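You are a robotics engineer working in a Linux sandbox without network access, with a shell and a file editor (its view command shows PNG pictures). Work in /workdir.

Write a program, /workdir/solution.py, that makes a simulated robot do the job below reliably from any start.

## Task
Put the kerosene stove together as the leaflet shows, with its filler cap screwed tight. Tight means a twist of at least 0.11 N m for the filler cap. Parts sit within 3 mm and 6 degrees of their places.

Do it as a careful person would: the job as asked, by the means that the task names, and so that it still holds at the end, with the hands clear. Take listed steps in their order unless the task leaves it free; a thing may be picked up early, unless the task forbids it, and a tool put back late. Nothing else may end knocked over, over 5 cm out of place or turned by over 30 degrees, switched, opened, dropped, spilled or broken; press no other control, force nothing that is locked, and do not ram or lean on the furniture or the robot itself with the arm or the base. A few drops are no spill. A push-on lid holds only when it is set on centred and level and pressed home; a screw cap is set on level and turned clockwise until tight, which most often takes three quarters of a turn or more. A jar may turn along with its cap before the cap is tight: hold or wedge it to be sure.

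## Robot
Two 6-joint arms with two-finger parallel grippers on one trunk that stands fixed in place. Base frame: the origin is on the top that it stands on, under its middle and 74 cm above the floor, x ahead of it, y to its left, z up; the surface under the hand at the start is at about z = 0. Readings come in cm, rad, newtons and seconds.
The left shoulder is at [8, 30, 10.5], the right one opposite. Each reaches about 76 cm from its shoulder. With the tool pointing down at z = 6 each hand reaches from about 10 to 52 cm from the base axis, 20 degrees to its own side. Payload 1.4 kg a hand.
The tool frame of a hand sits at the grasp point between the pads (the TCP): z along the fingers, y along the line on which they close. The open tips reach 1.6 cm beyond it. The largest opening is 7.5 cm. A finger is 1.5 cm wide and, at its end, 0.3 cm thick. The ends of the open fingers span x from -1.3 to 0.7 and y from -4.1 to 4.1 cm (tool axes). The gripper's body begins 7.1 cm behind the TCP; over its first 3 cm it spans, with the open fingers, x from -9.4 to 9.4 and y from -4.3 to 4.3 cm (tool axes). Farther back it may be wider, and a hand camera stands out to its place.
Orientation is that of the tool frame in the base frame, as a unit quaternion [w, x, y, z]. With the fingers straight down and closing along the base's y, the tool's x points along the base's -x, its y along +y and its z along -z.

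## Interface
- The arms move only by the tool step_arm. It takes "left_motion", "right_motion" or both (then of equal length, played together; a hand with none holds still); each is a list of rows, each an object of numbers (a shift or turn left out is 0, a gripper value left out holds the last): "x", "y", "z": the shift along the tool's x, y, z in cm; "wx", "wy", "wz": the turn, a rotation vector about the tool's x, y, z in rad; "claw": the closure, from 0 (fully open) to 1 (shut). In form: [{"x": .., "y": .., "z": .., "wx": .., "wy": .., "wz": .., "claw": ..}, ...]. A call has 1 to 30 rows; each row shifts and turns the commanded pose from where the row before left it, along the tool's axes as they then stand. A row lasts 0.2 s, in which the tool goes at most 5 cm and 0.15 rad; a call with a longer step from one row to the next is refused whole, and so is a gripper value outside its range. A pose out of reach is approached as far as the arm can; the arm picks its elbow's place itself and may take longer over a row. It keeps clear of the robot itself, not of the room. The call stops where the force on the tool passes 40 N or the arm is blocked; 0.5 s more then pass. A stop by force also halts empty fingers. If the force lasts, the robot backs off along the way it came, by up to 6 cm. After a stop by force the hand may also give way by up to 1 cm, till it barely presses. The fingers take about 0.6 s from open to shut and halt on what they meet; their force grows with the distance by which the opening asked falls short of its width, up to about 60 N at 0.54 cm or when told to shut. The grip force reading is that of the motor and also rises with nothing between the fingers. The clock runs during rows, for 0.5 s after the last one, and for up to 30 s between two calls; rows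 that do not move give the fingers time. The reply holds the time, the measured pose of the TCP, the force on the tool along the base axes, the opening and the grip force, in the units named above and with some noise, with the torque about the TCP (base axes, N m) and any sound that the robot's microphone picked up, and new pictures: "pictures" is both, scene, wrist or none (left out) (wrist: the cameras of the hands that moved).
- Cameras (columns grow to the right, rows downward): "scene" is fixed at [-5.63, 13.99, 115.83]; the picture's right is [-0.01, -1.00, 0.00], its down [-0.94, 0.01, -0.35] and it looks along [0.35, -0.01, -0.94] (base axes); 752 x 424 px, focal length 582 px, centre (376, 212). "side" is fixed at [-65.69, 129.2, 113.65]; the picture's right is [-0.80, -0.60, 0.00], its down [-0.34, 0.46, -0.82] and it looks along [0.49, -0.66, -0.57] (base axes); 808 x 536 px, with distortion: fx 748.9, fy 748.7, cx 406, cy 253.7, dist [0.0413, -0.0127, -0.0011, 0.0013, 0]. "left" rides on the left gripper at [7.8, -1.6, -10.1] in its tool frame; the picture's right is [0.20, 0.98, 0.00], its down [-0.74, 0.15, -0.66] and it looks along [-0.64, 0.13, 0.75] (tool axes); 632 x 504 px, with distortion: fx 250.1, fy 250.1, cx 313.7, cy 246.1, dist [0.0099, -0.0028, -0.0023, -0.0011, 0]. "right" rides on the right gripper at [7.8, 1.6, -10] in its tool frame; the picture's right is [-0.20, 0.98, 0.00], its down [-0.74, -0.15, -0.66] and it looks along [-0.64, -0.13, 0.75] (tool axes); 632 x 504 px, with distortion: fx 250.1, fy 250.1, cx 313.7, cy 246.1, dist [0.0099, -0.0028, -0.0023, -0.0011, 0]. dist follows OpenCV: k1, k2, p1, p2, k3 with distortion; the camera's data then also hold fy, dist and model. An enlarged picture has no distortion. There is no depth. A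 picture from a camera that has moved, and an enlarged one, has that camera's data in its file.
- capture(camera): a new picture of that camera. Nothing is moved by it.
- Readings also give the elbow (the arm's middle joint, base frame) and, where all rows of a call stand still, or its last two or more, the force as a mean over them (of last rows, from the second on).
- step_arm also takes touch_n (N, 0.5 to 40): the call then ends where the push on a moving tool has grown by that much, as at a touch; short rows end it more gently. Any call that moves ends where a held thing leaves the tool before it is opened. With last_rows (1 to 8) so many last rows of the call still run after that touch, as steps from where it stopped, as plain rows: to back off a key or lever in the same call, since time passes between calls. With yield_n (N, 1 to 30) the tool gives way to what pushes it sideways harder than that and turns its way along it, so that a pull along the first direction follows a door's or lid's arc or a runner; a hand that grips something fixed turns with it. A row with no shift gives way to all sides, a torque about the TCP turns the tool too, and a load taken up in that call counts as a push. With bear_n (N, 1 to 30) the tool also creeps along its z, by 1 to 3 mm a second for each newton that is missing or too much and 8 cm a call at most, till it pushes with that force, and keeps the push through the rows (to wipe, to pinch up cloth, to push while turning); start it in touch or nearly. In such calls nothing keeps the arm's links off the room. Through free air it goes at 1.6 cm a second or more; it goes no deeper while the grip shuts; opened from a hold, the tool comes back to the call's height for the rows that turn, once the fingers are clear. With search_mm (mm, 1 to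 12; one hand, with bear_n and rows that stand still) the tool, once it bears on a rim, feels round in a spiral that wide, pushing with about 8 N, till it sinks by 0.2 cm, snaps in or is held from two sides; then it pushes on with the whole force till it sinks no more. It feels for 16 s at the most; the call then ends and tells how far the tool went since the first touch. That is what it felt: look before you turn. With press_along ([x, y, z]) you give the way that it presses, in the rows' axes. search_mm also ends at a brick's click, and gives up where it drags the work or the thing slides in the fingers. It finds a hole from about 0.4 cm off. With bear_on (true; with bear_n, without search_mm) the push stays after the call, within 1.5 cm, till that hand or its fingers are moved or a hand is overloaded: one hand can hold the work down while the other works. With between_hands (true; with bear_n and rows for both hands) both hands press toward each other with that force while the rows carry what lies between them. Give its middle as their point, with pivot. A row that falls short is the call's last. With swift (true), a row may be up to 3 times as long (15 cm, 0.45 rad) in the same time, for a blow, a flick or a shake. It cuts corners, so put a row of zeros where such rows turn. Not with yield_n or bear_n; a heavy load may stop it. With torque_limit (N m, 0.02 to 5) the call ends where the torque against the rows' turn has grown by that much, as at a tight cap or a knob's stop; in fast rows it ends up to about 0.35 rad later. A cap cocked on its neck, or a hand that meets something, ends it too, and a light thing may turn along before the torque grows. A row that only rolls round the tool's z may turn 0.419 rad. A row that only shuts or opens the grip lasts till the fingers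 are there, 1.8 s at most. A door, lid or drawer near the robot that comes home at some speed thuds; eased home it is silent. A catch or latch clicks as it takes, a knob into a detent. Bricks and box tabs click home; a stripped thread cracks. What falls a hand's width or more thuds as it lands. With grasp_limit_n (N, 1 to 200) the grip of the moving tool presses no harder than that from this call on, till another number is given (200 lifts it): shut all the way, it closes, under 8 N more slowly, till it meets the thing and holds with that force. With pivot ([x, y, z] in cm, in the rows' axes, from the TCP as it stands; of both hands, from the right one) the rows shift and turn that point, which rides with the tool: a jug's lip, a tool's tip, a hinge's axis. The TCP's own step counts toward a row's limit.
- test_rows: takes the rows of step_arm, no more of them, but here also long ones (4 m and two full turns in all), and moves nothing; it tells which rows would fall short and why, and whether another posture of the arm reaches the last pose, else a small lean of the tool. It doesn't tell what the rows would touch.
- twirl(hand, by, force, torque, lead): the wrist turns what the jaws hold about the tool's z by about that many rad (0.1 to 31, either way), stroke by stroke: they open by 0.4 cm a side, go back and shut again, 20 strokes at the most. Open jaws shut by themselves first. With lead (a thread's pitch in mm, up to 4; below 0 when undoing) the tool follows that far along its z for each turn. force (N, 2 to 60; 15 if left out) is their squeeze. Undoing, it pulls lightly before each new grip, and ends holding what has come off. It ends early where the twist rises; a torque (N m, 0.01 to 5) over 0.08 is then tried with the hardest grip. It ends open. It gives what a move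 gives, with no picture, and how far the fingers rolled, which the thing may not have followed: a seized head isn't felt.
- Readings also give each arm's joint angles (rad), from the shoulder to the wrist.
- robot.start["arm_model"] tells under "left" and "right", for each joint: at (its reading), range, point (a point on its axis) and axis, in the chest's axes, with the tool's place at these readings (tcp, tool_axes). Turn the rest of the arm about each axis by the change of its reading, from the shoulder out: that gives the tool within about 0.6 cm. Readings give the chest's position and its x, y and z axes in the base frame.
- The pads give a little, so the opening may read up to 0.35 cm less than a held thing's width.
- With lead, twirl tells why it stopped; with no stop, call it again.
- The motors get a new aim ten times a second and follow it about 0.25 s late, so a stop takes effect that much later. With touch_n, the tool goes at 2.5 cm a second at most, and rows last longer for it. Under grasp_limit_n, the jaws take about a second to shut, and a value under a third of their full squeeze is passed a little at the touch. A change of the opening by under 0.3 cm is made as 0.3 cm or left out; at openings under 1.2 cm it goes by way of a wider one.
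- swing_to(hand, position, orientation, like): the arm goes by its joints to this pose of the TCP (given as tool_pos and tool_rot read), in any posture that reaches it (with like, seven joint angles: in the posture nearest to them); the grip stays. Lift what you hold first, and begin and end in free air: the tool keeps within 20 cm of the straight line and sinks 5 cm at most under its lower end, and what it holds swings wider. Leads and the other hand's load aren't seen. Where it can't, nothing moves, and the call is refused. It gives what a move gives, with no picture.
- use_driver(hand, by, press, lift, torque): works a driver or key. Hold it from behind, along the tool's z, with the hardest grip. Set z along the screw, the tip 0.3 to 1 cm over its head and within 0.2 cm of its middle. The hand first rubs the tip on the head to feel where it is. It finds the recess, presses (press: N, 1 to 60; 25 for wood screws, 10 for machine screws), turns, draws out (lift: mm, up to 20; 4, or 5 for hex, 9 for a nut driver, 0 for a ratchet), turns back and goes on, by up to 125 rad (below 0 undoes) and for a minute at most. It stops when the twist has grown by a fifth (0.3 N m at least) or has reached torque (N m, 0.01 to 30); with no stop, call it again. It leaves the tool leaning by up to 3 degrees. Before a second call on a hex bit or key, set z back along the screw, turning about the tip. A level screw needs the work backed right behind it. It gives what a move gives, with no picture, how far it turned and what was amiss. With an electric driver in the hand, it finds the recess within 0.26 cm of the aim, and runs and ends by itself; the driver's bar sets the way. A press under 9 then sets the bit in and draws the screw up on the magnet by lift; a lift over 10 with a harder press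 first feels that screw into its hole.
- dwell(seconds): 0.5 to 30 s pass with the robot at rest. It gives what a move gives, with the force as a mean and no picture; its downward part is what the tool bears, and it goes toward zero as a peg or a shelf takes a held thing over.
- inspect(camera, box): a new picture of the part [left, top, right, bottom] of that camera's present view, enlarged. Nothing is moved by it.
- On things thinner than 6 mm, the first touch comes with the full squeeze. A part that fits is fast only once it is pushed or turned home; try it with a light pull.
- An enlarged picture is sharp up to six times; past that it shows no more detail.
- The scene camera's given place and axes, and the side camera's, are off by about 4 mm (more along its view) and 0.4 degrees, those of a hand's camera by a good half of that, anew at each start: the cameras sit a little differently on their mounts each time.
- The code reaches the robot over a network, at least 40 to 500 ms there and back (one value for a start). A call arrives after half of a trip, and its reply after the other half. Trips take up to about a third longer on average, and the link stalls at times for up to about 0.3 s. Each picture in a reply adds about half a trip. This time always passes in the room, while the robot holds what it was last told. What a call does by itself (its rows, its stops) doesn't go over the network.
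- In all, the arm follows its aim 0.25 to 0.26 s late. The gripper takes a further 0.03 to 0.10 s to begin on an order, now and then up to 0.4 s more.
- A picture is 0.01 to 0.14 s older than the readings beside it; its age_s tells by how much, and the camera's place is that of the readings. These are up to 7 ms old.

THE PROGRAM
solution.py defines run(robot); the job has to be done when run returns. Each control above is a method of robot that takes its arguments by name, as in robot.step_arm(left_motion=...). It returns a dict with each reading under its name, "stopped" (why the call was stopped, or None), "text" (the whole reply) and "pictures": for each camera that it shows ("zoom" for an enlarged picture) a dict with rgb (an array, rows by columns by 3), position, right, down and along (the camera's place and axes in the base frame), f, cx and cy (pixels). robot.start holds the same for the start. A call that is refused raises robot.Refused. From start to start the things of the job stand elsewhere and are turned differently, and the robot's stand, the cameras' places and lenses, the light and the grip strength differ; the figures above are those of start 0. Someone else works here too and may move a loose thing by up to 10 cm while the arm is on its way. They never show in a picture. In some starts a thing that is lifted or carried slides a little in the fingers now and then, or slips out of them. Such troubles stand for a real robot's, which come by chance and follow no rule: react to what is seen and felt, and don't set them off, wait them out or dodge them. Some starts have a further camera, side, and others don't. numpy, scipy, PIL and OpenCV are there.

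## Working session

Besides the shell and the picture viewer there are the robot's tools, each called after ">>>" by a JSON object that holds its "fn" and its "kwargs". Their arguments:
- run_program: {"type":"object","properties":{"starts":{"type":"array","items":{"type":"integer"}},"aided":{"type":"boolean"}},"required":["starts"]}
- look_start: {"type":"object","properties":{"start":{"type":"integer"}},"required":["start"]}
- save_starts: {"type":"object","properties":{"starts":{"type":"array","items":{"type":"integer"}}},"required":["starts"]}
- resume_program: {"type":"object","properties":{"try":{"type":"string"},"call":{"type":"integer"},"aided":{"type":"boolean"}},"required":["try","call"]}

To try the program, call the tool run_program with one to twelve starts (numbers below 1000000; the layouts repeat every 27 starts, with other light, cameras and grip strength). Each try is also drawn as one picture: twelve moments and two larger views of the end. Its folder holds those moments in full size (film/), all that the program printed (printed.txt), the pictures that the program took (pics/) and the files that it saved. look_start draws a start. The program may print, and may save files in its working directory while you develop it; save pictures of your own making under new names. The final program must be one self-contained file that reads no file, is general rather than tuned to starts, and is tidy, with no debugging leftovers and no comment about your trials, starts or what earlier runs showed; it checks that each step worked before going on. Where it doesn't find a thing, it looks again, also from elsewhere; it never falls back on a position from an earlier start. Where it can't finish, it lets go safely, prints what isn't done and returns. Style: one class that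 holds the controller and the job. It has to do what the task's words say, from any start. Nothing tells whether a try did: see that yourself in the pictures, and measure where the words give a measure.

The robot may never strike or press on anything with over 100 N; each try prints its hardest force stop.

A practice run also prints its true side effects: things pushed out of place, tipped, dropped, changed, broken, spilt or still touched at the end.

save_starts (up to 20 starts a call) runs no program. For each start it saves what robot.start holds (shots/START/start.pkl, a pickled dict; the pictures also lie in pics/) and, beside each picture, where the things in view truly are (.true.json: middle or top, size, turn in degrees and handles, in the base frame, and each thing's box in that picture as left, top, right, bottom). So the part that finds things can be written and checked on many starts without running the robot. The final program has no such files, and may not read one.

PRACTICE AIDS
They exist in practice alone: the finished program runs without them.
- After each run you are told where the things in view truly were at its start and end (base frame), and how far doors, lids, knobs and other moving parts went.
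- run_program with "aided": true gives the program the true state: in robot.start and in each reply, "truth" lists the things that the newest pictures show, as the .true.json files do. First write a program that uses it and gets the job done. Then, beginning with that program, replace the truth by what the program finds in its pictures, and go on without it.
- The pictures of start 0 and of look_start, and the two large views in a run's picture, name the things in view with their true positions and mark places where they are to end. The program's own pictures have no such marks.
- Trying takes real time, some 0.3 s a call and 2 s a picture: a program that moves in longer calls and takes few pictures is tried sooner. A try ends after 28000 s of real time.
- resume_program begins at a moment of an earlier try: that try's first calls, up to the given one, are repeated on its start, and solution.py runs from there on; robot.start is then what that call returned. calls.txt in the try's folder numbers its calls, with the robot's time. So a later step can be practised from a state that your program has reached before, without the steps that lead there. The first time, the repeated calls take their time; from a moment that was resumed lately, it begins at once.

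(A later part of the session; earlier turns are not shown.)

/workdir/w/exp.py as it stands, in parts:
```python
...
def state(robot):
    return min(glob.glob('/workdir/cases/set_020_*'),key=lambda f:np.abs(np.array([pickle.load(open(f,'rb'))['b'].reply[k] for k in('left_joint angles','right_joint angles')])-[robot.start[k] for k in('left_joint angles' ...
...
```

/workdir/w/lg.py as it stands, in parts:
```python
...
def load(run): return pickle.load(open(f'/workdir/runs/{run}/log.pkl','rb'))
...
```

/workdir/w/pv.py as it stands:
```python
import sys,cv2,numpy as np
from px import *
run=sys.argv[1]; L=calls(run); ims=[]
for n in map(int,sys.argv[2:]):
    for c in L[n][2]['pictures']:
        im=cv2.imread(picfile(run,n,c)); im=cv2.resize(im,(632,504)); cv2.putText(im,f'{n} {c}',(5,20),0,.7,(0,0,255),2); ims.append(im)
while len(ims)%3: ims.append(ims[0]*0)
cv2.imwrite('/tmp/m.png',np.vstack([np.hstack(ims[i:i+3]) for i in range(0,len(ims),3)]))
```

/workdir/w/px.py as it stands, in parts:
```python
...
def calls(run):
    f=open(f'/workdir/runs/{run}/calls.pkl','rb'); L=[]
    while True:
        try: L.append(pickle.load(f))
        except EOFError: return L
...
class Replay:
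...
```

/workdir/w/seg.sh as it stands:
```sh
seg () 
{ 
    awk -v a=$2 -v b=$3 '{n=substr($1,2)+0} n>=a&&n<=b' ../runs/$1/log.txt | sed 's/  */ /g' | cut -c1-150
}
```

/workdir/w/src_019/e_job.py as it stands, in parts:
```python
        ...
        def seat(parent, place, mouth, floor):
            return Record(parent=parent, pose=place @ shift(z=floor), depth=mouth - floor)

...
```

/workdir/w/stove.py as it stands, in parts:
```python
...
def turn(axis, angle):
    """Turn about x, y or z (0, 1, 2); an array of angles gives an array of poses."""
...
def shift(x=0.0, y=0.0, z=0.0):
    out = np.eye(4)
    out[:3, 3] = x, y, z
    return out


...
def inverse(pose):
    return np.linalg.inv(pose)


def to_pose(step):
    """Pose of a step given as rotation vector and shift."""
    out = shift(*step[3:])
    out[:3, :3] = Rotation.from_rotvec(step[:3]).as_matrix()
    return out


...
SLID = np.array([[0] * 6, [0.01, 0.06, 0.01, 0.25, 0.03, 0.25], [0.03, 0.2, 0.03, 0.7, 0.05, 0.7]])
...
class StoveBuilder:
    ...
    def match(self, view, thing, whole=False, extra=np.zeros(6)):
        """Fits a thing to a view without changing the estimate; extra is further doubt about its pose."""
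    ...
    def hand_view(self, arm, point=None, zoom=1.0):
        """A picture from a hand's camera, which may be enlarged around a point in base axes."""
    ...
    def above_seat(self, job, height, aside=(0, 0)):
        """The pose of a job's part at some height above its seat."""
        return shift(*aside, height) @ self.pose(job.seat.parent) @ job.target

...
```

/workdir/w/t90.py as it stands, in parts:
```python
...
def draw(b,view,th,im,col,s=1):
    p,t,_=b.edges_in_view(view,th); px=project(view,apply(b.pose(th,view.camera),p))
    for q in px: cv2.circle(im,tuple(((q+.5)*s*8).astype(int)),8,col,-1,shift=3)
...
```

View /tmp/m.png

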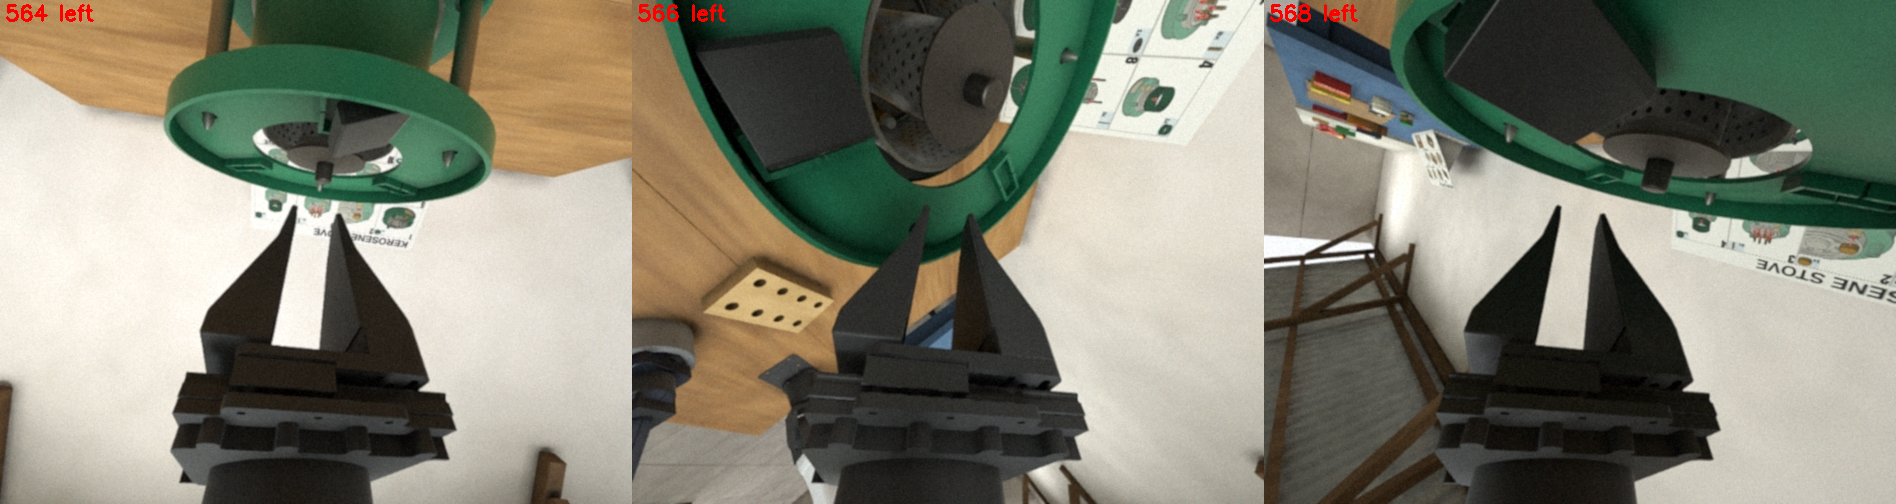

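```bash
cd /workdir/w && . ./seg.sh; seg 025_start68 328 420 | grep -v "check\|see [^l]\|miss" | cut -c1-170 | head -70;  seg 025_start68 760 800 | cut -c1-170 | head -20
```

```text
[328] dip [ 0.12 -0.11 0.06 -0.73 -1.41 -3.36] F [2.6, 2.5, 1.3]
[329] down [ 0.13 -0.08 -0.03 0.42 0.14 -0.78] F [4.3, 4.6, 3.4]
[332] seated [-0.03 0.03 -0. -0.08 0.2 0.11] felt 0.78 True
[332] ===== leg left 3.32 tilt 0.5 w 1.4 t 541.6 
[336] see leg rack True share 0.51 shown 0.60 sur 8 rank 0 [-0. 0.05 -0.03 1.05 0.07 0.14]
[336] see leg False share 0.30 shown 0.62 sur 1 rank 0 [-0.15 0.03 -0. 0.01 0.15 0.03]
[336] TROUBLE the leg is not where it was
[350] rod leg [21.19 47.36 11.17] [-0.01 0.01 1. ] [0.]
[350] find leg False
[352] see leg rack True share 0.67 shown 0.80 sur 10 rank 0 [-0. -0.01 -0. 2.55 -1.84 1.4 ]
[352] SEEK leg [21.53 44.63 0.33] [-11.8 15.93 18.9 ]
[352] rod leg [21.57 44.64 10.95] [-0. -0. 1.] [0.05 0.53]
[354] SEEK leg [21.57 44.64 10.95] [ 3.59 -16.13 11.79]
[354] rod leg [21.58 44.65 10.95] [-0.01 0.01 1. ] [ 0.05 0.52 -0.12]
[356] see leg rack True share 0.57 shown 0.65 sur 5 rank 0 [ 0.02 0.04 -0.01 -0.07 0.28 -1.16]
[356] SEEK leg [21.58 44.65 10.95] [-17.1 -2.45 10.99]
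[356] rod leg [21.61 44.66 8.05] [-0.01 0. 1. ] [0.09 0.44 0.01 0.38]
[356] ===== leg left 2.74 tilt 0.5 w 1.4 t 588.2 
[358] see leg rack True share 0.73 shown 0.77 sur 4 rank 0 [-0.01 0.01 0.01 0.4 -0.65 -0.56]
[358] see leg True share 0.67 shown 0.82 sur 0 rank 0 [ 0.01 -0.02 -0. 0.4 -0.02 -0.27]
[360] width 1.28 52.1 astray [ 0.01 0. 0.01 -0.4 -0.03 0.44]
[361] lifted 4.5 5.73 1.3
[363] TROUBLE the leg is held upside down
[376] TROUBLE there is no way to take the leg to its place
[389] TROUBLE there is no way to take the leg to its place
[402] TROUBLE there is no way to take the leg to its place
[415] TROUBLE there is no way to take the leg to its place
[418] TEXT step_arm heard: thud
[760] dip [ 0.01 -0.27 0.06 -0.7 0.17 -0.08] F [-0.7, 1.1, 4.9]
[763] see plate True share 0.65 shown 0.50 sur 5 rank 0 [-0.01 -0.03 0.07 0.2 -0.32 0.2 ]
[763] see wide sleeve True share 0.72 shown 0.27 sur 2 rank 0 [ 0.02 -0.01 -0. 0.22 -0.23 0.09]
[763] see spreader True share 0.73 shown 0.98 sur 1 rank 0 [-0. -0.01 0. -0.11 -0.05 0.08]
[763] see support True share 0.74 shown 0.76 sur 4 rank 0 [-0.3 0.08 0.03 0.02 0.64 0.56]
[763] seated [-0.3 0.08 0.02 0.01 0.46 0.49] felt 0.08 True
[763] TROUBLE there is no way to take the support to its place
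[777] check tank 0.68 0.37 18.31
[777] check wick rack 0.78 1.0 3.74
[777] check leg rack 0.56 1.0 0.22
[777] cand [13.8 30.3 0.56] [0.16 0.99 0. ] 0.68
[777] cand [13.8 30.3 0.56] [-0.16 -0.99 0. ] 0.63
[777] choose support 0.68
[777] find support [ 0.25 2.11 2.07 13.28 28.46 0.57]
[777] TROUBLE there is no way to take the support to its place
[787] check tank 0.68 0.37 18.05
[787] check wick rack 0.8 1.0 3.78
[787] check leg rack 0.58 1.0 0.2
[787] cand [13.8 30.3 0.56] [0.16 0.99 0. ] 0.63
[787] cand [13.8 30.3 0.56] [-0.16 -0.99 0. ] 0.63
```

```bash
cd /workdir/w && . ./seg.sh; grep "find support" ../runs/025_start68/log.txt | head -8; seg 025_start68 415 665 | grep "=====\|TROUBLE\|TEXT\|check support\|seated" | cut -c1-170 | head -40; python3 - <<'EOF'
import sys; sys.path.insert(0,'/workdir/w')
from px import *
L=calls('025_start68'); print([i for i,x in enumerate(L) if x[0]=='capture' and 'scene' in x[2]['pictures']])
EOF
```

```text
[14]   find support [-0.   -0.    0.64  5.76 52.28  0.  ]
[14]   find support [ 0.   -0.    3.01 25.43 53.45  0.  ]
[14]   find support [ 0.   -0.    2.9  14.27 32.91  0.  ]
[430]   find support [ 0.24  2.11  2.07 13.28 28.4   0.57]
[777]   find support [ 0.25  2.11  2.07 13.28 28.46  0.57]
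[787]   find support [ 1.58 -0.19 -0.18 14.14 32.07  0.58]
[813]   find support [ 0.25  2.11  2.07 13.29 28.44  0.57]
[823]   find support [ 0.24  2.11  2.07 13.3  28.44  0.57]
[415] check support 0.89 1.0 0.14
[415] check support 0.0 0.0 0.0
[415] check support 0.0 0.0 0.0
[415] TROUBLE there is no way to take the leg to its place
[418] TEXT step_arm heard: thud
[430] check support 0.82 1.0 0.15
[430] check support 0.82 1.0 0.27
[430] check support 0.17 1.0 1.37
[434] ===== leg left 3.8 tilt 0.65 w 1.4 t 668.2 
[451] seated [ 0.15 0.06 -0. 0.74 -0.02 -1.2 ] felt -1.2 True
[451] ===== leg left 4.33 tilt 1.2 w 1.4 t 703.4 
[453] check support 0.81 1.0 1.12
[453] check support 0.7 1.0 0.47
[565] TROUBLE the leg does not go in
[578] check support 0.88 1.0 0.25
[578] check support 0.0 0.0 0.0
[578] ===== leg left 1.89 tilt 1.2 w 1.4 t 933.1 
[603] TROUBLE the leg is held upside down
[620] check support 0.87 1.0 0.21
[620] check support 0.0 0.0 0.0
[620] ===== leg left 11.57 tilt 1.2 w 1.4 t 1002.5 RELAY [ 30.80276516 -14.19723484]
[633] seated [ 0.07 -0.27 -0. 5.65 1.51 -5.06] felt 0.08 True
[641] ===== leg left 3.11 tilt 0.5 w 1.4 t 1054.6 
[662] seated [-0.02 -0.01 0. -0.06 0.03 0.76] felt 0.45 True
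[662] ===== leg right 4.34 tilt 1.55 w 1.4 t 1094.9 
[5, 341, 367, 380, 393, 406, 421, 569, 611, 768, 778, 788, 804, 814, 824, 840, 850, 860, 876, 886, 896, 912]
```

```bash
cd /workdir/w && . ./seg.sh; seg 025_start69 330 452 | grep -v "check [^n]\|see [^n]\|cand" | cut -c1-170 | head -90
```

```text
[330] dip [ 0.17 -0.07 0.11 0.09 -0.21 -1.04] F [-2.8, -2.5, -0.8]
[331] dip [ 0.18 -0.08 0.11 0.47 0.08 -0.32] F [-0.2, -0.3, 3.6]
[334] seated [ 0.01 0.04 -0.02 0.34 0.62 0.89] felt 0.32 True
[334] ===== narrow sleeve right 8.88 tilt 0.2 w 5.64 t 563.5 RELAY [24. -9.]
[336] see narrow sleeve True share 0.76 shown 1.00 sur 12 rank 0 [-0. -0.02 -0. 0.16 -3.35 -0.23]
[336] see narrow sleeve True share 0.76 shown 1.00 sur 2 rank 0 [ 0.03 -0.02 0. -0.01 -0.13 -0.16]
[337] miss [-0.02 -0.02 0.01 0.34 1.09 0.74]
[338] miss [-0. 0. 0.01 1.06 -0.36 1.04]
[339] miss [ 0.1 0.1 -0.01 0.04 0.36 -0.02]
[340] width 5.6 51.6 astray [ 0.1 0.1 -0.01 0.36 0.04 -0.06]
[341] lifted 1.5 2.13 5.6
[342] TEXT step_arm stopped in row 8 (right hand): the held thing left the tool; the commanded pose is now the measured one
[342] TROUBLE stopped in row 8 (right hand): the held thing left the tool; the commanded pose is now the measured one
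[357] choose narrow sleeve 0.26
[357] find narrow sleeve False
[359] SEEK narrow sleeve [ 25.8 -38.28 3.34] [ 8.07 -8.93 19.66]
[359] choose narrow sleeve 0.73
[359] ===== narrow sleeve right 10.34 tilt -0.8 w 5.64 t 595.2 RELAY [ 42. -27.]
[361] see narrow sleeve False share 0.31 shown 0.59 sur 15 rank 1 [ 0. 0.76 -0.04 -6.86 3.75 -3.6 ]
[361] check narrow sleeve 0.31 0.59 15.28
[361] miss [ 0. -0.02 -0.01 1.09 -0.17 -5.16]
[362] miss [-0.11 -0.11 -0.06 0.57 -1.62 2.88]
[363] miss [ 0.01 -0.03 -0.07 -1.07 -0.27 0.42]
[364] miss [ 0.02 -0.03 -0.02 -0.42 -0.02 -1.38]
[365] miss [-0.02 -0.1 0.05 0.45 0.01 0.27]
[366] miss [-0.06 -0.07 -0. 1.08 -0.56 1.96]
[367] miss [-0.01 -0.01 -0.01 0.47 -0.25 1.15]
[368] width 0.0 39.9 astray [ 0.02 -0.01 -0. -1.19 -0.25 -0.36]
[368] TROUBLE the fingers missed the narrow sleeve
[382] choose narrow sleeve 0.26
[382] find narrow sleeve False
[384] SEEK narrow sleeve [ 48.27 -56.83 1.13] [-1.48 -7.05 18.8 ]
[384] choose narrow sleeve 0.8
[384] ===== narrow sleeve right 10.87 tilt 1.55 w 5.64 t 629.6 RELAY [ 42. -12.3]
[386] see narrow sleeve False share 0.00 shown 1.00 sur 0 rank 0 [-0. -0.01 -0.01 -0.15 -0.03 0.09]
[386] check narrow sleeve 0.12 1.0 16.23
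[386] TROUBLE the narrow sleeve is not where it was
[400] choose narrow sleeve 0.26
[400] find narrow sleeve False
[402] SEEK narrow sleeve [ 41.11 -50.04 1.13] [-10.56 -7.71 22.74]
[402] choose narrow sleeve 0.45
[404] SEEK narrow sleeve [ 41.11 -50.04 1.13] [ 4.3 -0.08 25.68]
[404] choose narrow sleeve 0.39
[406] SEEK narrow sleeve [ 41.11 -50.04 1.13] [ 9.57 9.87 17.67]
[406] choose narrow sleeve 0.38
[408] SEEK narrow sleeve [ 42. -45. 0.] [-8.35 13.59 18.68]
[408] choose narrow sleeve 0.33
[410] SEEK narrow sleeve [ 24. -45. 0.] [-12.52 4.83 20.59]
[410] choose narrow sleeve 0.64
[410] ===== narrow sleeve right 9.64 tilt 1.2 w 5.64 t 670.6 RELAY [ 42. -18.]
[412] see narrow sleeve False share 0.01 shown 1.00 sur 0 rank 0 [-0.01 -0.01 0. 0.02 -0.23 0.53]
[412] check narrow sleeve 0.13 1.0 19.84
[412] TROUBLE the narrow sleeve is not where it was
[428] SEEK narrow sleeve [ 25.03 -54.97 1.11] [-0.18 -5.63 26.88]
[428] choose narrow sleeve 0.78
[428] ===== narrow sleeve right 10.04 tilt -0.8 w 5.64 t 692.9 RELAY [ 42. -27.]
[430] see narrow sleeve False share 0.20 shown 0.31 sur 1 rank 0 [-0. 0. 0.01 0.7 0.1 0.09]
[430] check narrow sleeve 0.23 0.31 9.86
[430] TROUBLE the narrow sleeve is not where it was
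[444] choose narrow sleeve 0.25
[444] find narrow sleeve False
[446] SEEK narrow sleeve [ 12.05 -61.4 1.13] [-5.78 -5.26 23.31]
[446] choose narrow sleeve 0.66
[446] ===== narrow sleeve right 10.97 tilt 1.55 w 5.64 t 713.1 RELAY [ 42. -12.3]
[448] see narrow sleeve False share 0.01 shown 1.00 sur 0 rank 0 [ 0. 0. -0. 0.27 -0.13 -0.05]
[448] check narrow sleeve 0.12 1.0 16.59
[448] TROUBLE the narrow sleeve is not where it was
```

```bash
cd /workdir/w && python3 - <<'EOF'
import sys; sys.path.insert(0,'/workdir/w')
from px import *
L=calls('025_start69')
last=None
for i,x in enumerate(L):
    if i>335 and 'truth' in x[2]:
        for t in x[2]['truth']:
            if 'narrow' in str(t.get('name',t)):
                m=t.get('middle')
                if last is None or x[2]['t']-last>1.5: print(i,x[2]['t'],m,t.get('turn',t.get('turned')),end=' | '); last=x[2]['t']
EOF
python3 pv.py 025_start69 359 361 384
```

```text
Traceback (most recent call last):
  File "<stdin>", line 10, in <module>
KeyError: 't'
```

View /tmp/m.png

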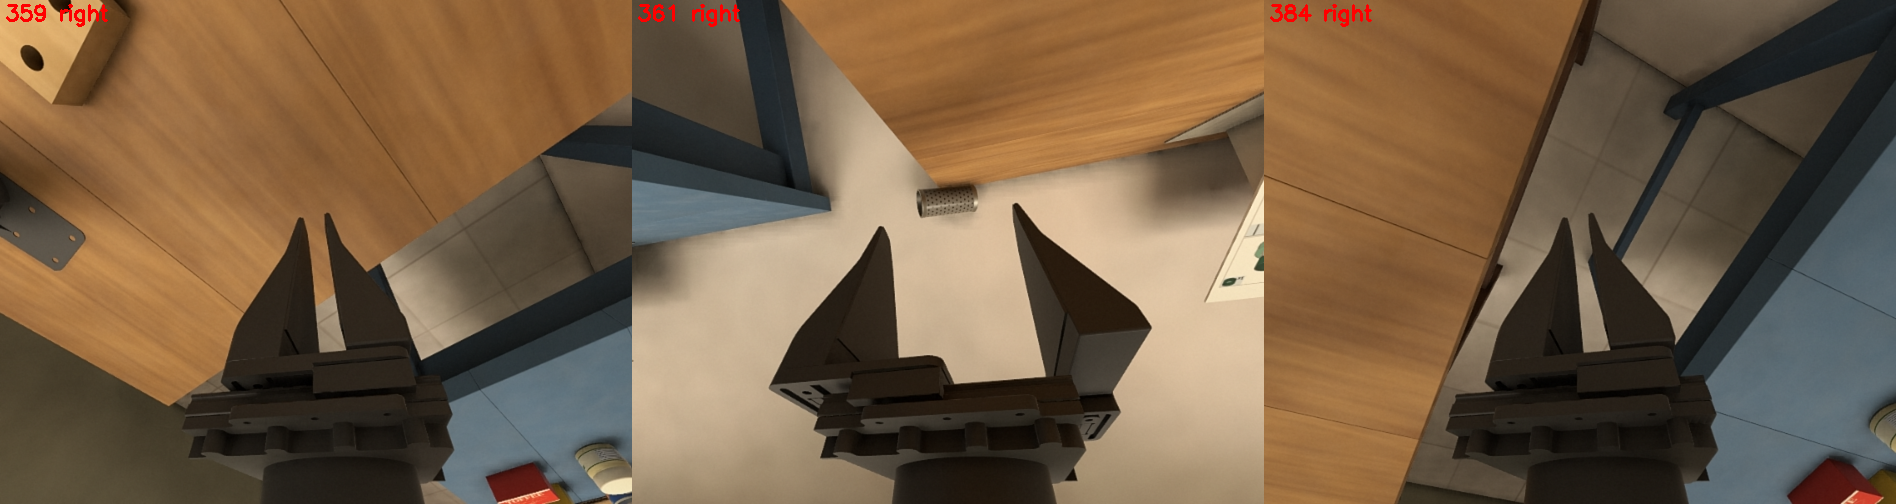

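```bash
cd /workdir/w && ls ../states | grep "aim_025_start68" | sed 's/.*_//; s/.pkl//' | tr '\n' ' '; cat > t91.py <<'EOF'
import sys,glob
from t90 import *
run=sys.argv[1]; ims=[]; show=list(map(int,sys.argv[2:]))
for f in sorted(glob.glob(f'/workdir/states/aim_{run}_*.pkl')):
    d=pickle.load(open(f,'rb')); b=d['b']; n=d['n']; job=d['job']; th=job.thing
    if th.kind!='leg': continue
    b.robot=Replay(run); b.robot.n=n
    view=b.hand_view(d['arm'],b.above_seat(job,job.seat.depth+1.5)[:3,3],d['zoom'])
    im=cv2.resize((255*(view.rgb[...,::-1]/255.)**.8).astype(np.uint8),None,fx=1.5,fy=1.5)
    f0=b.match(view,th,extra=SLID[1]); draw(b,view,th,im,(0,0,255),1.5)
    pose=b.pose(th,th.parent)@shift(z=th.shape.height)@turn(0,np.pi); th.base=pose@inverse(to_pose(b.state[th.block]))
    f1=b.match(view,th,extra=SLID[1])
    print(n,d['arm'] is job.arm,round(d['zoom'],1),'%.2f %.2f | %.2f %.2f'%(f0.share,f0.shown,f1.share,f1.shown),end=' ;; ')
    if n in show: ims.append(cv2.resize(im,(632,504)))
while len(ims)%3: ims.append(ims[0]*0)
cv2.imwrite('/tmp/m.png',np.vstack([np.hstack(ims[i:i+3]) for i in range(0,len(ims),3)]))
EOF
python3 t91.py 025_start68 362 464 466 470 471 602 601 600 599
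```

```text
362 441 443 461 463 465 466 481 484 485 496 499 500 511 521 523 524 536 543 554 579 581 584 585 600 602 622 624 650 652 674 676 678 679 720 722 724 725 745 747 750 751 362 True 1.0 0.50 0.59 | 0.85 0.60 ;; 441 True 1.0 0.83 0.58 | 0.80 0.61 ;; 443 True 2 0.95 0.54 | 0.80 0.61 ;; 461 True 1.0 0.82 0.56 | 0.88 0.52 ;; 463 True 2 0.67 0.45 | 0.60 0.45 ;; 465 False 1.4 0.79 0.81 | 0.81 0.76 ;; 466 False 3.7 0.84 0.45 | 0.59 0.44 ;; 481 True 2 0.89 0.45 | 0.50 0.44 ;; 484 False 1.3 0.72 0.81 | 0.80 0.78 ;; 485 False 3.5 0.92 0.38 | 0.61 0.42 ;; 496 True 2 0.89 0.43 | 0.63 0.44 ;; 499 False 1.3 0.69 0.82 | 0.76 0.82 ;; 500 False 3.4 0.98 0.42 | 0.76 0.46 ;; 511 True 2 0.83 0.43 | 0.60 0.44 ;; 521 True 2 0.85 0.43 | 0.59 0.44 ;; 523 False 1.4 0.71 0.82 | 0.81 0.75 ;; 524 False 3.7 0.97 0.36 | 0.70 0.41 ;; 536 True 2 0.83 0.44 | 0.60 0.44 ;; 543 True 2 0.87 0.43 | 0.54 0.44 ;; 554 True 2 0.78 0.43 | 0.51 0.44 ;; 579 True 1.0 0.84 0.45 | 0.67 0.48 ;; 581 True 2 0.78 0.43 | 0.55 0.44 ;; 584 False 1.4 0.67 0.81 | 0.60 0.81 ;; 585 False 3.6 1.00 0.37 | 0.70 0.42 ;; 600 True 2 0.81 0.44 | 0.47 0.44 ;; 602 False 1.3 0.73 0.84 | 0.95 0.65 ;; 622 True 1.0 0.67 0.49 | 0.52 0.46 ;; 624 True 2 0.00 0.00 | 0.00 0.00 ;; 650 True 1.0 0.63 0.57 | 0.58 0.59 ;; 652 True 2 0.80 0.53 | 0.67 0.58 ;; 674 True 1.0 0.74 0.61 | 0.56 0.65 ;; 676 True 2 0.79 0.51 | 0.48 0.57 ;; 678 False 1.5 0.70 0.75 | 0.64 0.68 ;; 679 False 3.8 0.86 0.41 | 0.76 0.46 ;; 
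```

View /tmp/m.png

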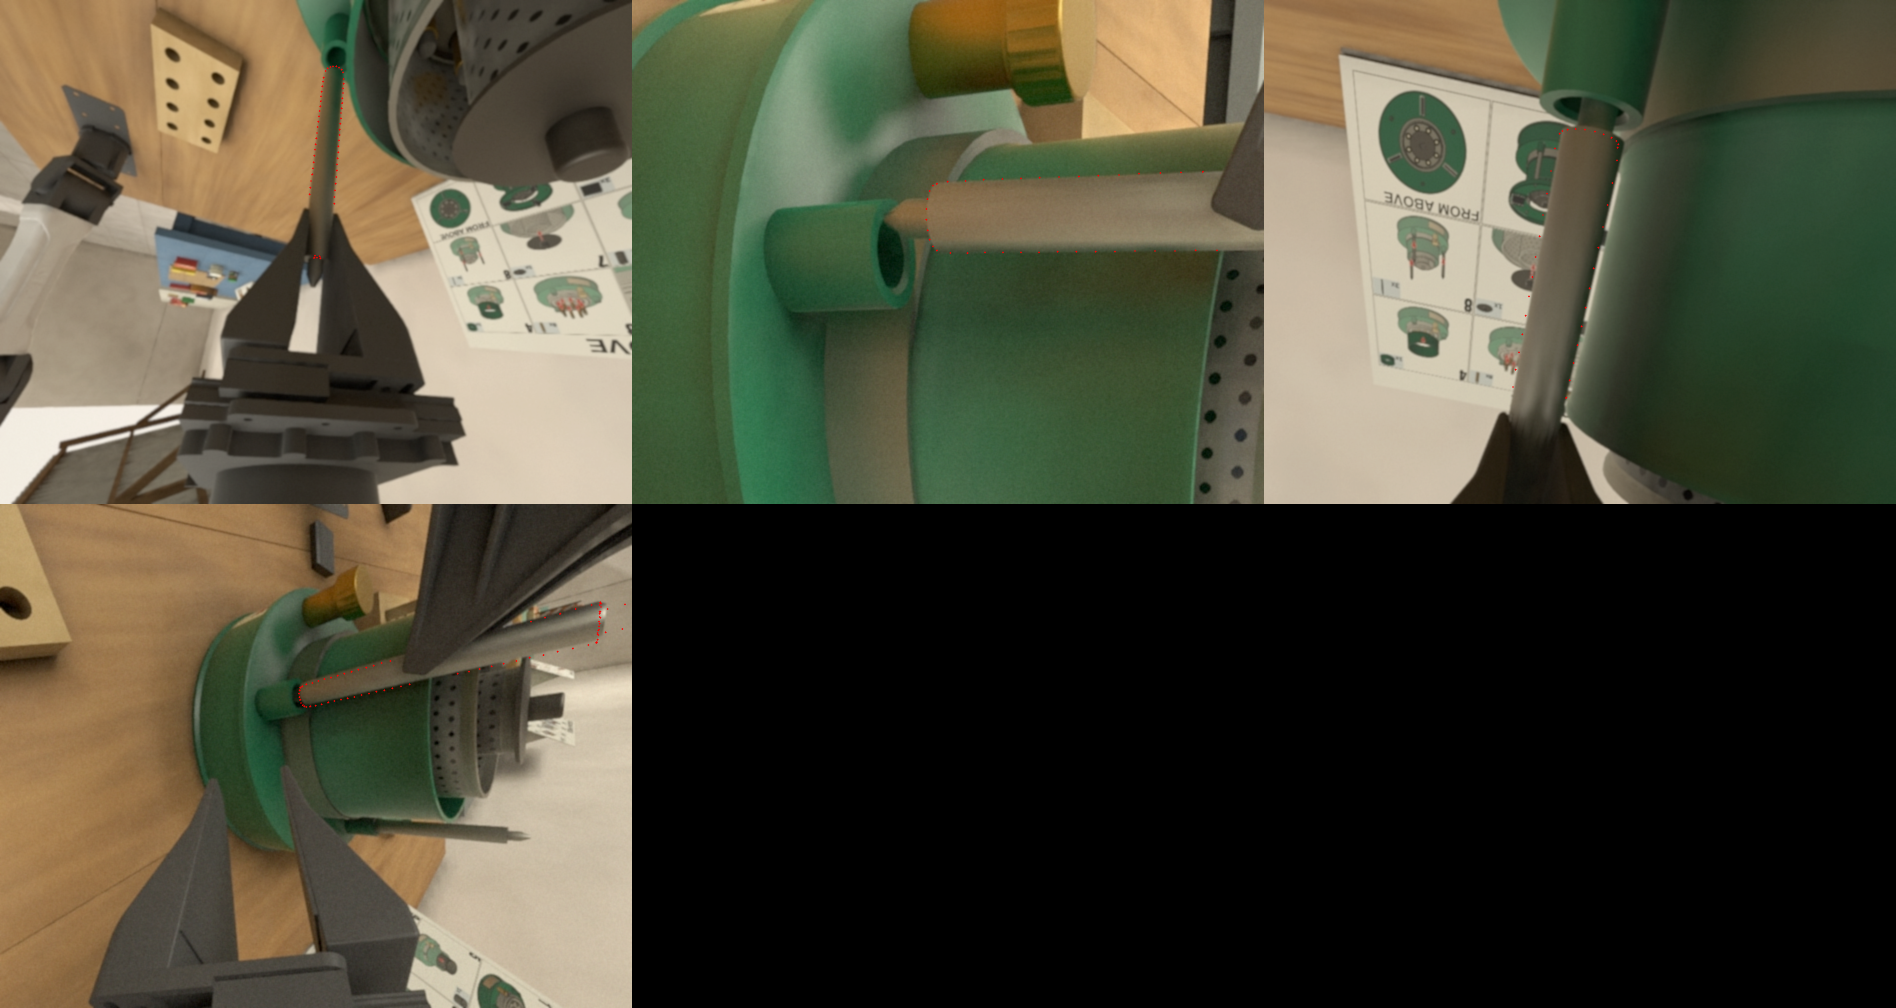

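```bash
cd /workdir/w && . ./seg.sh; seg 025_start67 14 62 | grep -v "check [^c]\|see [^ct]\|cand\|choose" | cut -c1-210 | head -60; python3 pv.py 025_start67 41 44 48
```

```text
[14] find tank [ 0. 0. -0.08 39.03 -4.37 -0.02]
[14] find plate [ 0. -0. 1.51 47.51 28.35 -0.01]
[14] find drum [ 0. 0. 0. 45.88 -31.91 -0. ]
[14] find wide sleeve [ 0. 0. 0. 36.68 -51.69 -0. ]
[14] find narrow sleeve [ -0. -0. 0. 22.3 -53.33 -0. ]
[14] find spreader [ -0. -0. -0. 15.48 -11.84 0. ]
[14] find cap [ 0. 0. 0. 20.97 2.41 -0. ]
[14] find wick rack [ 0. -0. 1.52 18.85 -36.91 -0.01]
[14] find leg rack [-0. -0. 2.05 17.53 15.18 -0. ]
[14] find support [-0. -0. 0.74 28.21 33.11 0. ]
[14] find support [-0. -0. 1.14 18.96 45.89 0. ]
[14] find support [-0. -0. 1.4 15.71 28.5 0. ]
[16] fingers 0.96 3.32 [-0.03 -0.01 0.01 -2.49 -0.25 3.45]
[16] see tank True share 0.71 shown 0.99 sur 8 rank 0 [ -0.36 0.05 -0.32 -1.09 -14.5 11.92]
[18] fingers 0.89 2.36 [-0.03 -0.02 -0.01 0.38 -0.11 -0.41]
[18] see tank True share 0.72 shown 1.00 sur 4 rank 0 [-0.03 0. 0.02 1.23 -0.32 1.36]
[20] fingers 0.52 1.85 [ 0.01 -0.01 -0.01 0.16 0.17 0.05]
[20] see tank True share 0.84 shown 0.92 sur 1 rank 0 [ 0.05 0.06 -0.01 -0.21 0.51 -2.5 ]
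[20] errors [-2.41 0.5 -0.42 0.93 -6.15 -1.73 -0.12 0.24 -0.26 -0.25 -0.42 -0.19 0.23 0.1 0.12 0.08 0.09 0.11 -0.03 0.98 0.68] [ 0. -0.12 -0. -0.27 1.
[24] fingers 0.97 3.37 [ 0.02 -0.02 -0.01 0.49 2.36 0.37]
[24] see tank True share 0.73 shown 0.98 sur 5 rank 0 [-0.25 -0.05 0.26 8.88 -8.94 -2.77]
[26] fingers 0.81 1.88 [ 0.02 -0.02 0.01 0.31 0.14 -0.19]
[26] see tank True share 0.79 shown 0.99 sur 3 rank 0 [ 0.01 -0.03 -0. 1.04 0.19 -0.76]
[28] fingers 0.52 2.09 [-0.02 -0.01 0.01 0.23 -0.17 -0.14]
[28] see tank True share 0.83 shown 0.94 sur 4 rank 0 [-0.16 0.07 0.07 -1.62 -1.96 -3.61]
[28] see cap True share 0.78 shown 1.00 sur 2 rank 0 [-0. -0. -0. 0.25 0.44 0.03]
[28] errors [ 0.2 0.7 -0.74 -1.88 -0.26 3.6 -0.84 0.16 -0.28 -0.18 -0.59 -0.33 0.23 0.1 0.1 0.08 0.1 0.11 -0.13 0.95 0.63] [-0.04 -0.07 0. -9.58 1.81 
[30] ===== cap right 5.25 tilt 0.3 w 3.1 t 68.3 
[33] check cap 0.71 1.0 0.92
[35] see cap True share 0.91 shown 1.00 sur 3 rank 0 [ 0.04 -0.02 0.02 -1.81 -0.89 1.56]
[35] see cap True share 0.92 shown 1.00 sur 0 rank 0 [ 0. -0.02 0. -0.14 -0.2 0.31]
[36] miss [ 0.04 -0.01 0.02 -0.07 0.09 0.94]
[37] width 3.07 58.0 astray [-0.02 -0.04 -0.01 -0.32 0.11 -0.89]
[38] lifted 1.5 2.35 3.07
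[40] see tank True share 0.84 shown 0.64 sur 3 rank 0 [-0. -0.02 -0.03 1.92 0. -0.58]
[40] see cap True share 0.80 shown 0.59 sur 1 rank 0 [ 0.11 -0.05 -0. -0.08 -0.01 -0.46]
[42] see tank True share 0.76 shown 0.53 sur 1 rank 0 [ 0. 0.02 0.02 -0.67 -0.01 -0.07]
[42] see cap True share 0.80 shown 0.69 sur 1 rank 0 [ 0.04 0.03 -0.03 -0.13 -0.13 0.16]
[42] miss [ 0.01 -0.03 0.04 0.06 0.45 -1.21]
[43] TEXT step_arm stopped in row 5 (right hand): the force on the tool passed its limit at 40 N (the readings are from after the stop); the commanded
[43] TROUBLE stopped in row 5 (right hand): the force on the tool passed its limit at 40 N (the readings are from after the stop); the commanded pose 
[57] ===== cap right 10.66 tilt 0.3 w 3.1 t 95.4 RELAY [ 6. -9.]
[59] see cap True share 0.90 shown 0.61 sur 3 rank 1 [ 0.8 -0.41 -0.01 -0.15 0.11 -1.6 ]
[61] see cap True share 0.83 shown 0.70 sur 2 rank 0 [ 0.02 0.08 -0.01 -0.35 -0.45 0.72]
[61] miss [-0.04 -0.05 -0.03 1.58 -0.15 -1.29]
[62] miss [-0.01 0.01 0.02 0.42 0.32 -0.2 ]
```

View /tmp/m.png

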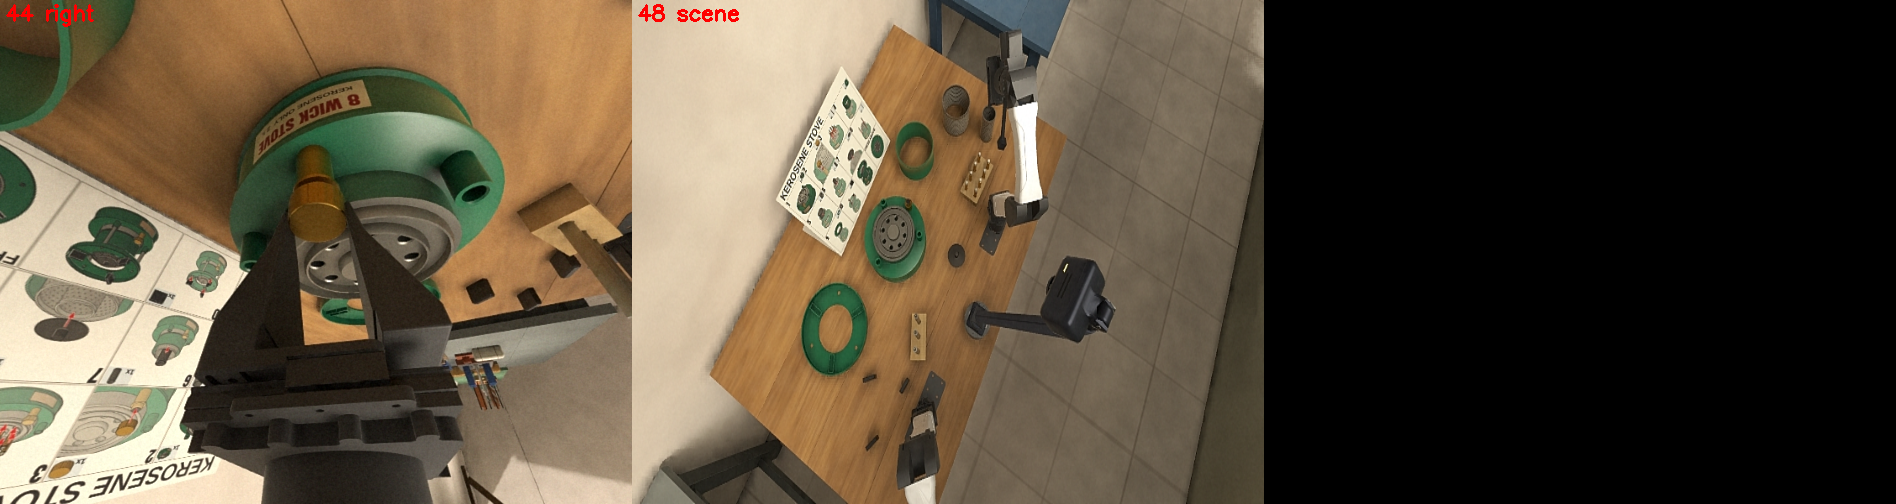

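```bash
cd /workdir/w && rm -f ../states/*start68_[4-6]*.pkl.none; (python3 mk3.py 025_start67 > /tmp/a.txt 2>&1 &) ; timeout 570 python3 mk3.py 025_start88; sleep 5; cat /tmp/a.txt; ls ../states | grep "aim_025_start\(67\|88\)" | sed 's/aim_025_start//; s/.pkl//' | tr '\n' ' '; . ./seg.sh; seg 025_start67 505 526 | grep -v "check\|see [^sp]\|see spr" | cut -c1-150
```

```text
025_start88 570 571 62.68544340133667
025_start67 607 608 61.54479098320007
67_513 67_515 67_517 67_518 67_538 67_540 67_542 67_543 67_571 67_573 67_591 67_593 67_596 67_597 88_436 88_438 88_442 88_443 88_468 88_470 88_473 88_474 88_497 88_499 88_502 88_503 88_511 88_514 88_515 88_528 88_531 88_532 88_542 88_551 88_554 88_555 [505] see plate True share 0.78 shown 0.57 sur 8 rank 0 [ 0.04 -0. -0.04 1.07 2.03 -1.26]
[505] see plate True share 0.79 shown 0.58 sur 0 rank 0 [ 0. -0. 0. -0.02 0.09 0.01]
[505] seated [ 0.02 0. -0.07 0.05 0.67 -0.51] felt -0.98 True
[505] ===== support left 2.87 tilt 0.65 w 1.12 t 780.4 
[509] see support True share 0.74 shown 1.00 sur 5 rank 0 [ 0.03 -0.03 -0.01 0.5 1.54 0.78]
[509] see support True share 0.73 shown 1.00 sur 1 rank 0 [-0.01 -0. -0.01 -0.18 0.03 0.21]
[510] miss [-0.03 0.01 0.06 -0.56 -0.53 0.76]
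[511] width 1.15 57.2 astray [-0.02 0.03 -0.06 0.15 -0.02 -1.07]
[512] lifted 1.5 1.86 1.15
[514] see plate True share 0.74 shown 0.87 sur 6 rank 0 [-0.03 -0.02 0.02 -0.71 -0.21 0.16]
[514] see support True share 0.77 shown 0.37 sur 1 rank 0 [-0.06 0.03 0.05 -0.37 -0.34 0.22]
[516] see plate True share 0.74 shown 0.79 sur 1 rank 0 [-0.02 0.01 0. -0.1 -0.16 -0.2 ]
[516] see support True share 0.74 shown 0.44 sur 3 rank 0 [-0.03 -0. 0.02 -0.7 -0.3 0.24]
[517] WATCH [ -8.07 -19.63 13.15]
[518] see plate True share 0.79 shown 0.57 sur 7 rank 0 [-0.05 -0.03 0.01 -0.48 0.72 -0.65]
[518] see support True share 0.76 shown 0.54 sur 33 rank 0 [-0.02 -0.02 -0. 2.17 -0.33 -7.04]
[519] see plate True share 0.81 shown 0.24 sur 3 rank 0 [-0.02 0.01 -0.03 -0.03 0.01 -0.07]
[519] see support True share 0.60 shown 0.63 sur 2 rank 0 [ 0.02 0.04 -0.02 0.02 -0.15 -0.2 ]
[520] miss [ 0.01 -0.03 -0.03 -0.22 1.77 5. ]
[521] miss [ 0.01 0.08 0.03 -0.5 0.09 1.74]
[522] dip [-0.17 -0.11 -0.03 -0.38 0.4 2.12] F [1.2, -0.2, 1.9]
[523] dip [-0.26 -0.18 -0.03 0.5 -0.78 5.55] F [0.0, 1.7, -1.6]
[526] see plate True share 0.75 shown 0.84 sur 5 rank 0 [-0.01 -0.02 0.02 -0.5 -0.2 0.43]
[526] see support True share 0.69 shown 0.78 sur 2 rank 0 [-0.04 -0.22 -0.02 -0.33 -0.05 0.71]
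[526] seated [-0.04 -0.21 -0.02 -0.27 -0.04 0.67] felt -5.55 True
[526] ===== support left 6.26 tilt 0.85 w 4.3 t 816.4 
```

```bash
cd /workdir/w && python3 t90.py 025_start67 517 518 | grep -E "support|in hand"; cp /tmp/m.png /tmp/m1.png;  python3 t90.py 025_start88 503 515 | grep -E "support|in hand"; python3 -c "
import cv2,numpy as np
cv2.imwrite('/tmp/m.png',np.vstack([cv2.imread('/tmp/m1.png'),cv2.imread('/tmp/m.png')]))"; . ./seg.sh; seg 025_start88 484 566 | grep -v "check\|see [^s]\|see spr\|miss" | cut -c1-150
```

```text
[]   see support True share 0.76 shown 0.54 sur 33 rank 0 [-0.02 -0.02 -0.    2.17 -0.33 -7.04]
in hand [ 0.06  0.04 -0.11  3.05 -0.22  4.79]
[]   see support True share 0.60 shown 0.63 sur 2 rank 0 [ 0.02  0.04 -0.02  0.02 -0.15 -0.2 ]
in hand [ 0.05  0.07 -0.09  3.08 -0.28  5.01]
[]   see support True share 0.48 shown 0.64 sur 8 rank 0 [-0.01 -0.08  0.07  0.3   0.05  0.71]
in hand [ 0.44  0.25  0.64  2.74 -1.08  2.57]
[]   see support True share 0.39 shown 0.66 sur 3 rank 0 [ 0.02 -0.03  0.01  0.02  0.11  0.43]
in hand [ 0.5   0.29  0.67  3.04 -1.12  2.93]
[484] see support True share 0.71 shown 0.76 sur 2 rank 0 [-0.13 -0. 0.01 -0.48 0.41 0.1 ]
[484] seated [-0.13 -0. 0.01 -0.43 0.3 0.09] felt 0.29 True
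[484] ===== support right 8.1 tilt 0.65 w 1.12 t 853.3 
[489] see support True share 0.84 shown 1.00 sur 4 rank 0 [ 0.05 -0.01 -0.02 0.8 1.05 1.44]
[489] see support True share 0.86 shown 1.00 sur 0 rank 0 [ 0. 0.01 -0.01 0.21 -0.1 0.22]
[494] width 1.09 58.1 astray [ 0.01 -0.04 0.05 1.15 0.77 0.57]
[495] lifted 1.5 2.15 1.09
[498] see support True share 0.85 shown 0.40 sur 3 rank 0 [ 0.08 0.15 -0.8 2.22 1.3 -0.47]
[500] see support True share 0.68 shown 0.55 sur 2 rank 0 [-0.09 -0.09 -0.06 0.03 0.04 -0.32]
[502] WATCH [ 8.11 22.57 10.17]
[503] see support True share 0.57 shown 0.58 sur 7 rank 0 [-0. -0.28 0.04 -1.34 0.07 -2.39]
[504] see support True share 0.48 shown 0.64 sur 8 rank 0 [-0.01 -0.08 0.07 0.3 0.05 0.71]
[508] dip [-0.06 -0.02 0.03 -2.7 -0.61 -6.24] F [0.5, -0.4, 3.6]
[509] WRIGGLE [-0.07 0.04 0.05 -3.45 -0.54 -6.44] F [0.9, 0.5, 3.4]
[510] dip [-0.15 0.18 0.05 -3.95 -1.42 -6.3 ] F [0.2, 1.0, 3.3]
[512] see support True share 0.58 shown 0.55 sur 3 rank 0 [ 0.02 -0.04 -0.07 0.03 0.23 0.16]
[514] WATCH [ 3.63 23.13 15.05]
[515] see support True share 0.67 shown 0.64 sur 1 rank 0 [-0.01 0.02 -0.01 0.08 -0.07 -0.81]
[516] see support True share 0.39 shown 0.66 sur 3 rank 0 [ 0.02 -0.03 0.01 0.02 0.11 0.43]
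[525] dip [-0.12 -0.02 -0.01 -1.48 -1.67 -6.04] F [0.5, 1.1, 4.9]
[526] WRIGGLE [-0.12 -0.04 0.03 2.22 0.2 -5.22] F [1.3, -0.5, 3.2]
[527] dip [-0.05 0. -0.02 -1.26 0.14 -5.72] F [-1.7, -1.0, 2.5]
[529] see support True share 0.60 shown 0.58 sur 4 rank 0 [ 0.02 -0.03 -0.01 -0.18 0.11 0.47]
[531] WATCH [ 0.77 21.82 10.77]
[532] see support True share 0.79 shown 0.60 sur 1 rank 0 [-0.01 0.25 0. -0.93 -0.2 0.3 ]
[533] see support True share 0.47 shown 0.67 sur 3 rank 0 [-0.01 0.07 0. -0.37 -0.38 0.29]
[539] dip [-0.09 0.04 -0.04 -2.57 -2.41 -6.63] F [-0.6, -1.0, 2.0]
[540] WRIGGLE [-0.14 0.02 -0.02 1.74 -0.8 -6.51] F [1.4, -0.9, 3.8]
[541] dip [-0.11 0.06 -0. -1.44 -0.88 -6.69] F [-3.1, 0.2, 2.8]
[543] see support True share 0.58 shown 0.56 sur 2 rank 0 [ 0.02 -0.01 -0.01 0.05 0.34 -0.02]
[548] dip [ 0.01 0.05 -0.02 -2.86 -1.22 -6.7 ] F [1.5, 0.2, 3.6]
[549] WRIGGLE [ 0.01 0.01 -0.08 0.65 0.13 -6.68] F [1.6, -0.1, 3.6]
[550] dip [ 0.02 0.05 -0.04 -1.64 -0.41 -6.42] F [-1.5, 0.5, 3.3]
[552] see support True share 0.77 shown 0.57 sur 12 rank 1 [ 0.04 -2.01 0.02 9.46 0.14 -2.46]
[554] WATCH [ 4.1 19.76 15.05]
[555] see support True share 0.48 shown 0.61 sur 17 rank 0 [ 0.02 1.03 -0.01 -6.53 0.2 2.52]
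[556] see support True share 0.72 shown 0.64 sur 10 rank 2 [-0.23 1.03 0.76 -2.64 -2.24 1.63]
[564] dip [ 0.07 -0.12 -0.1 0.56 0.16 -0.74] F [0.5, -0.1, 0.5]
[565] dip [ 0. -0.12 0.01 0.41 -0.48 1.19] F [0.1, 0.7, 3.9]
```

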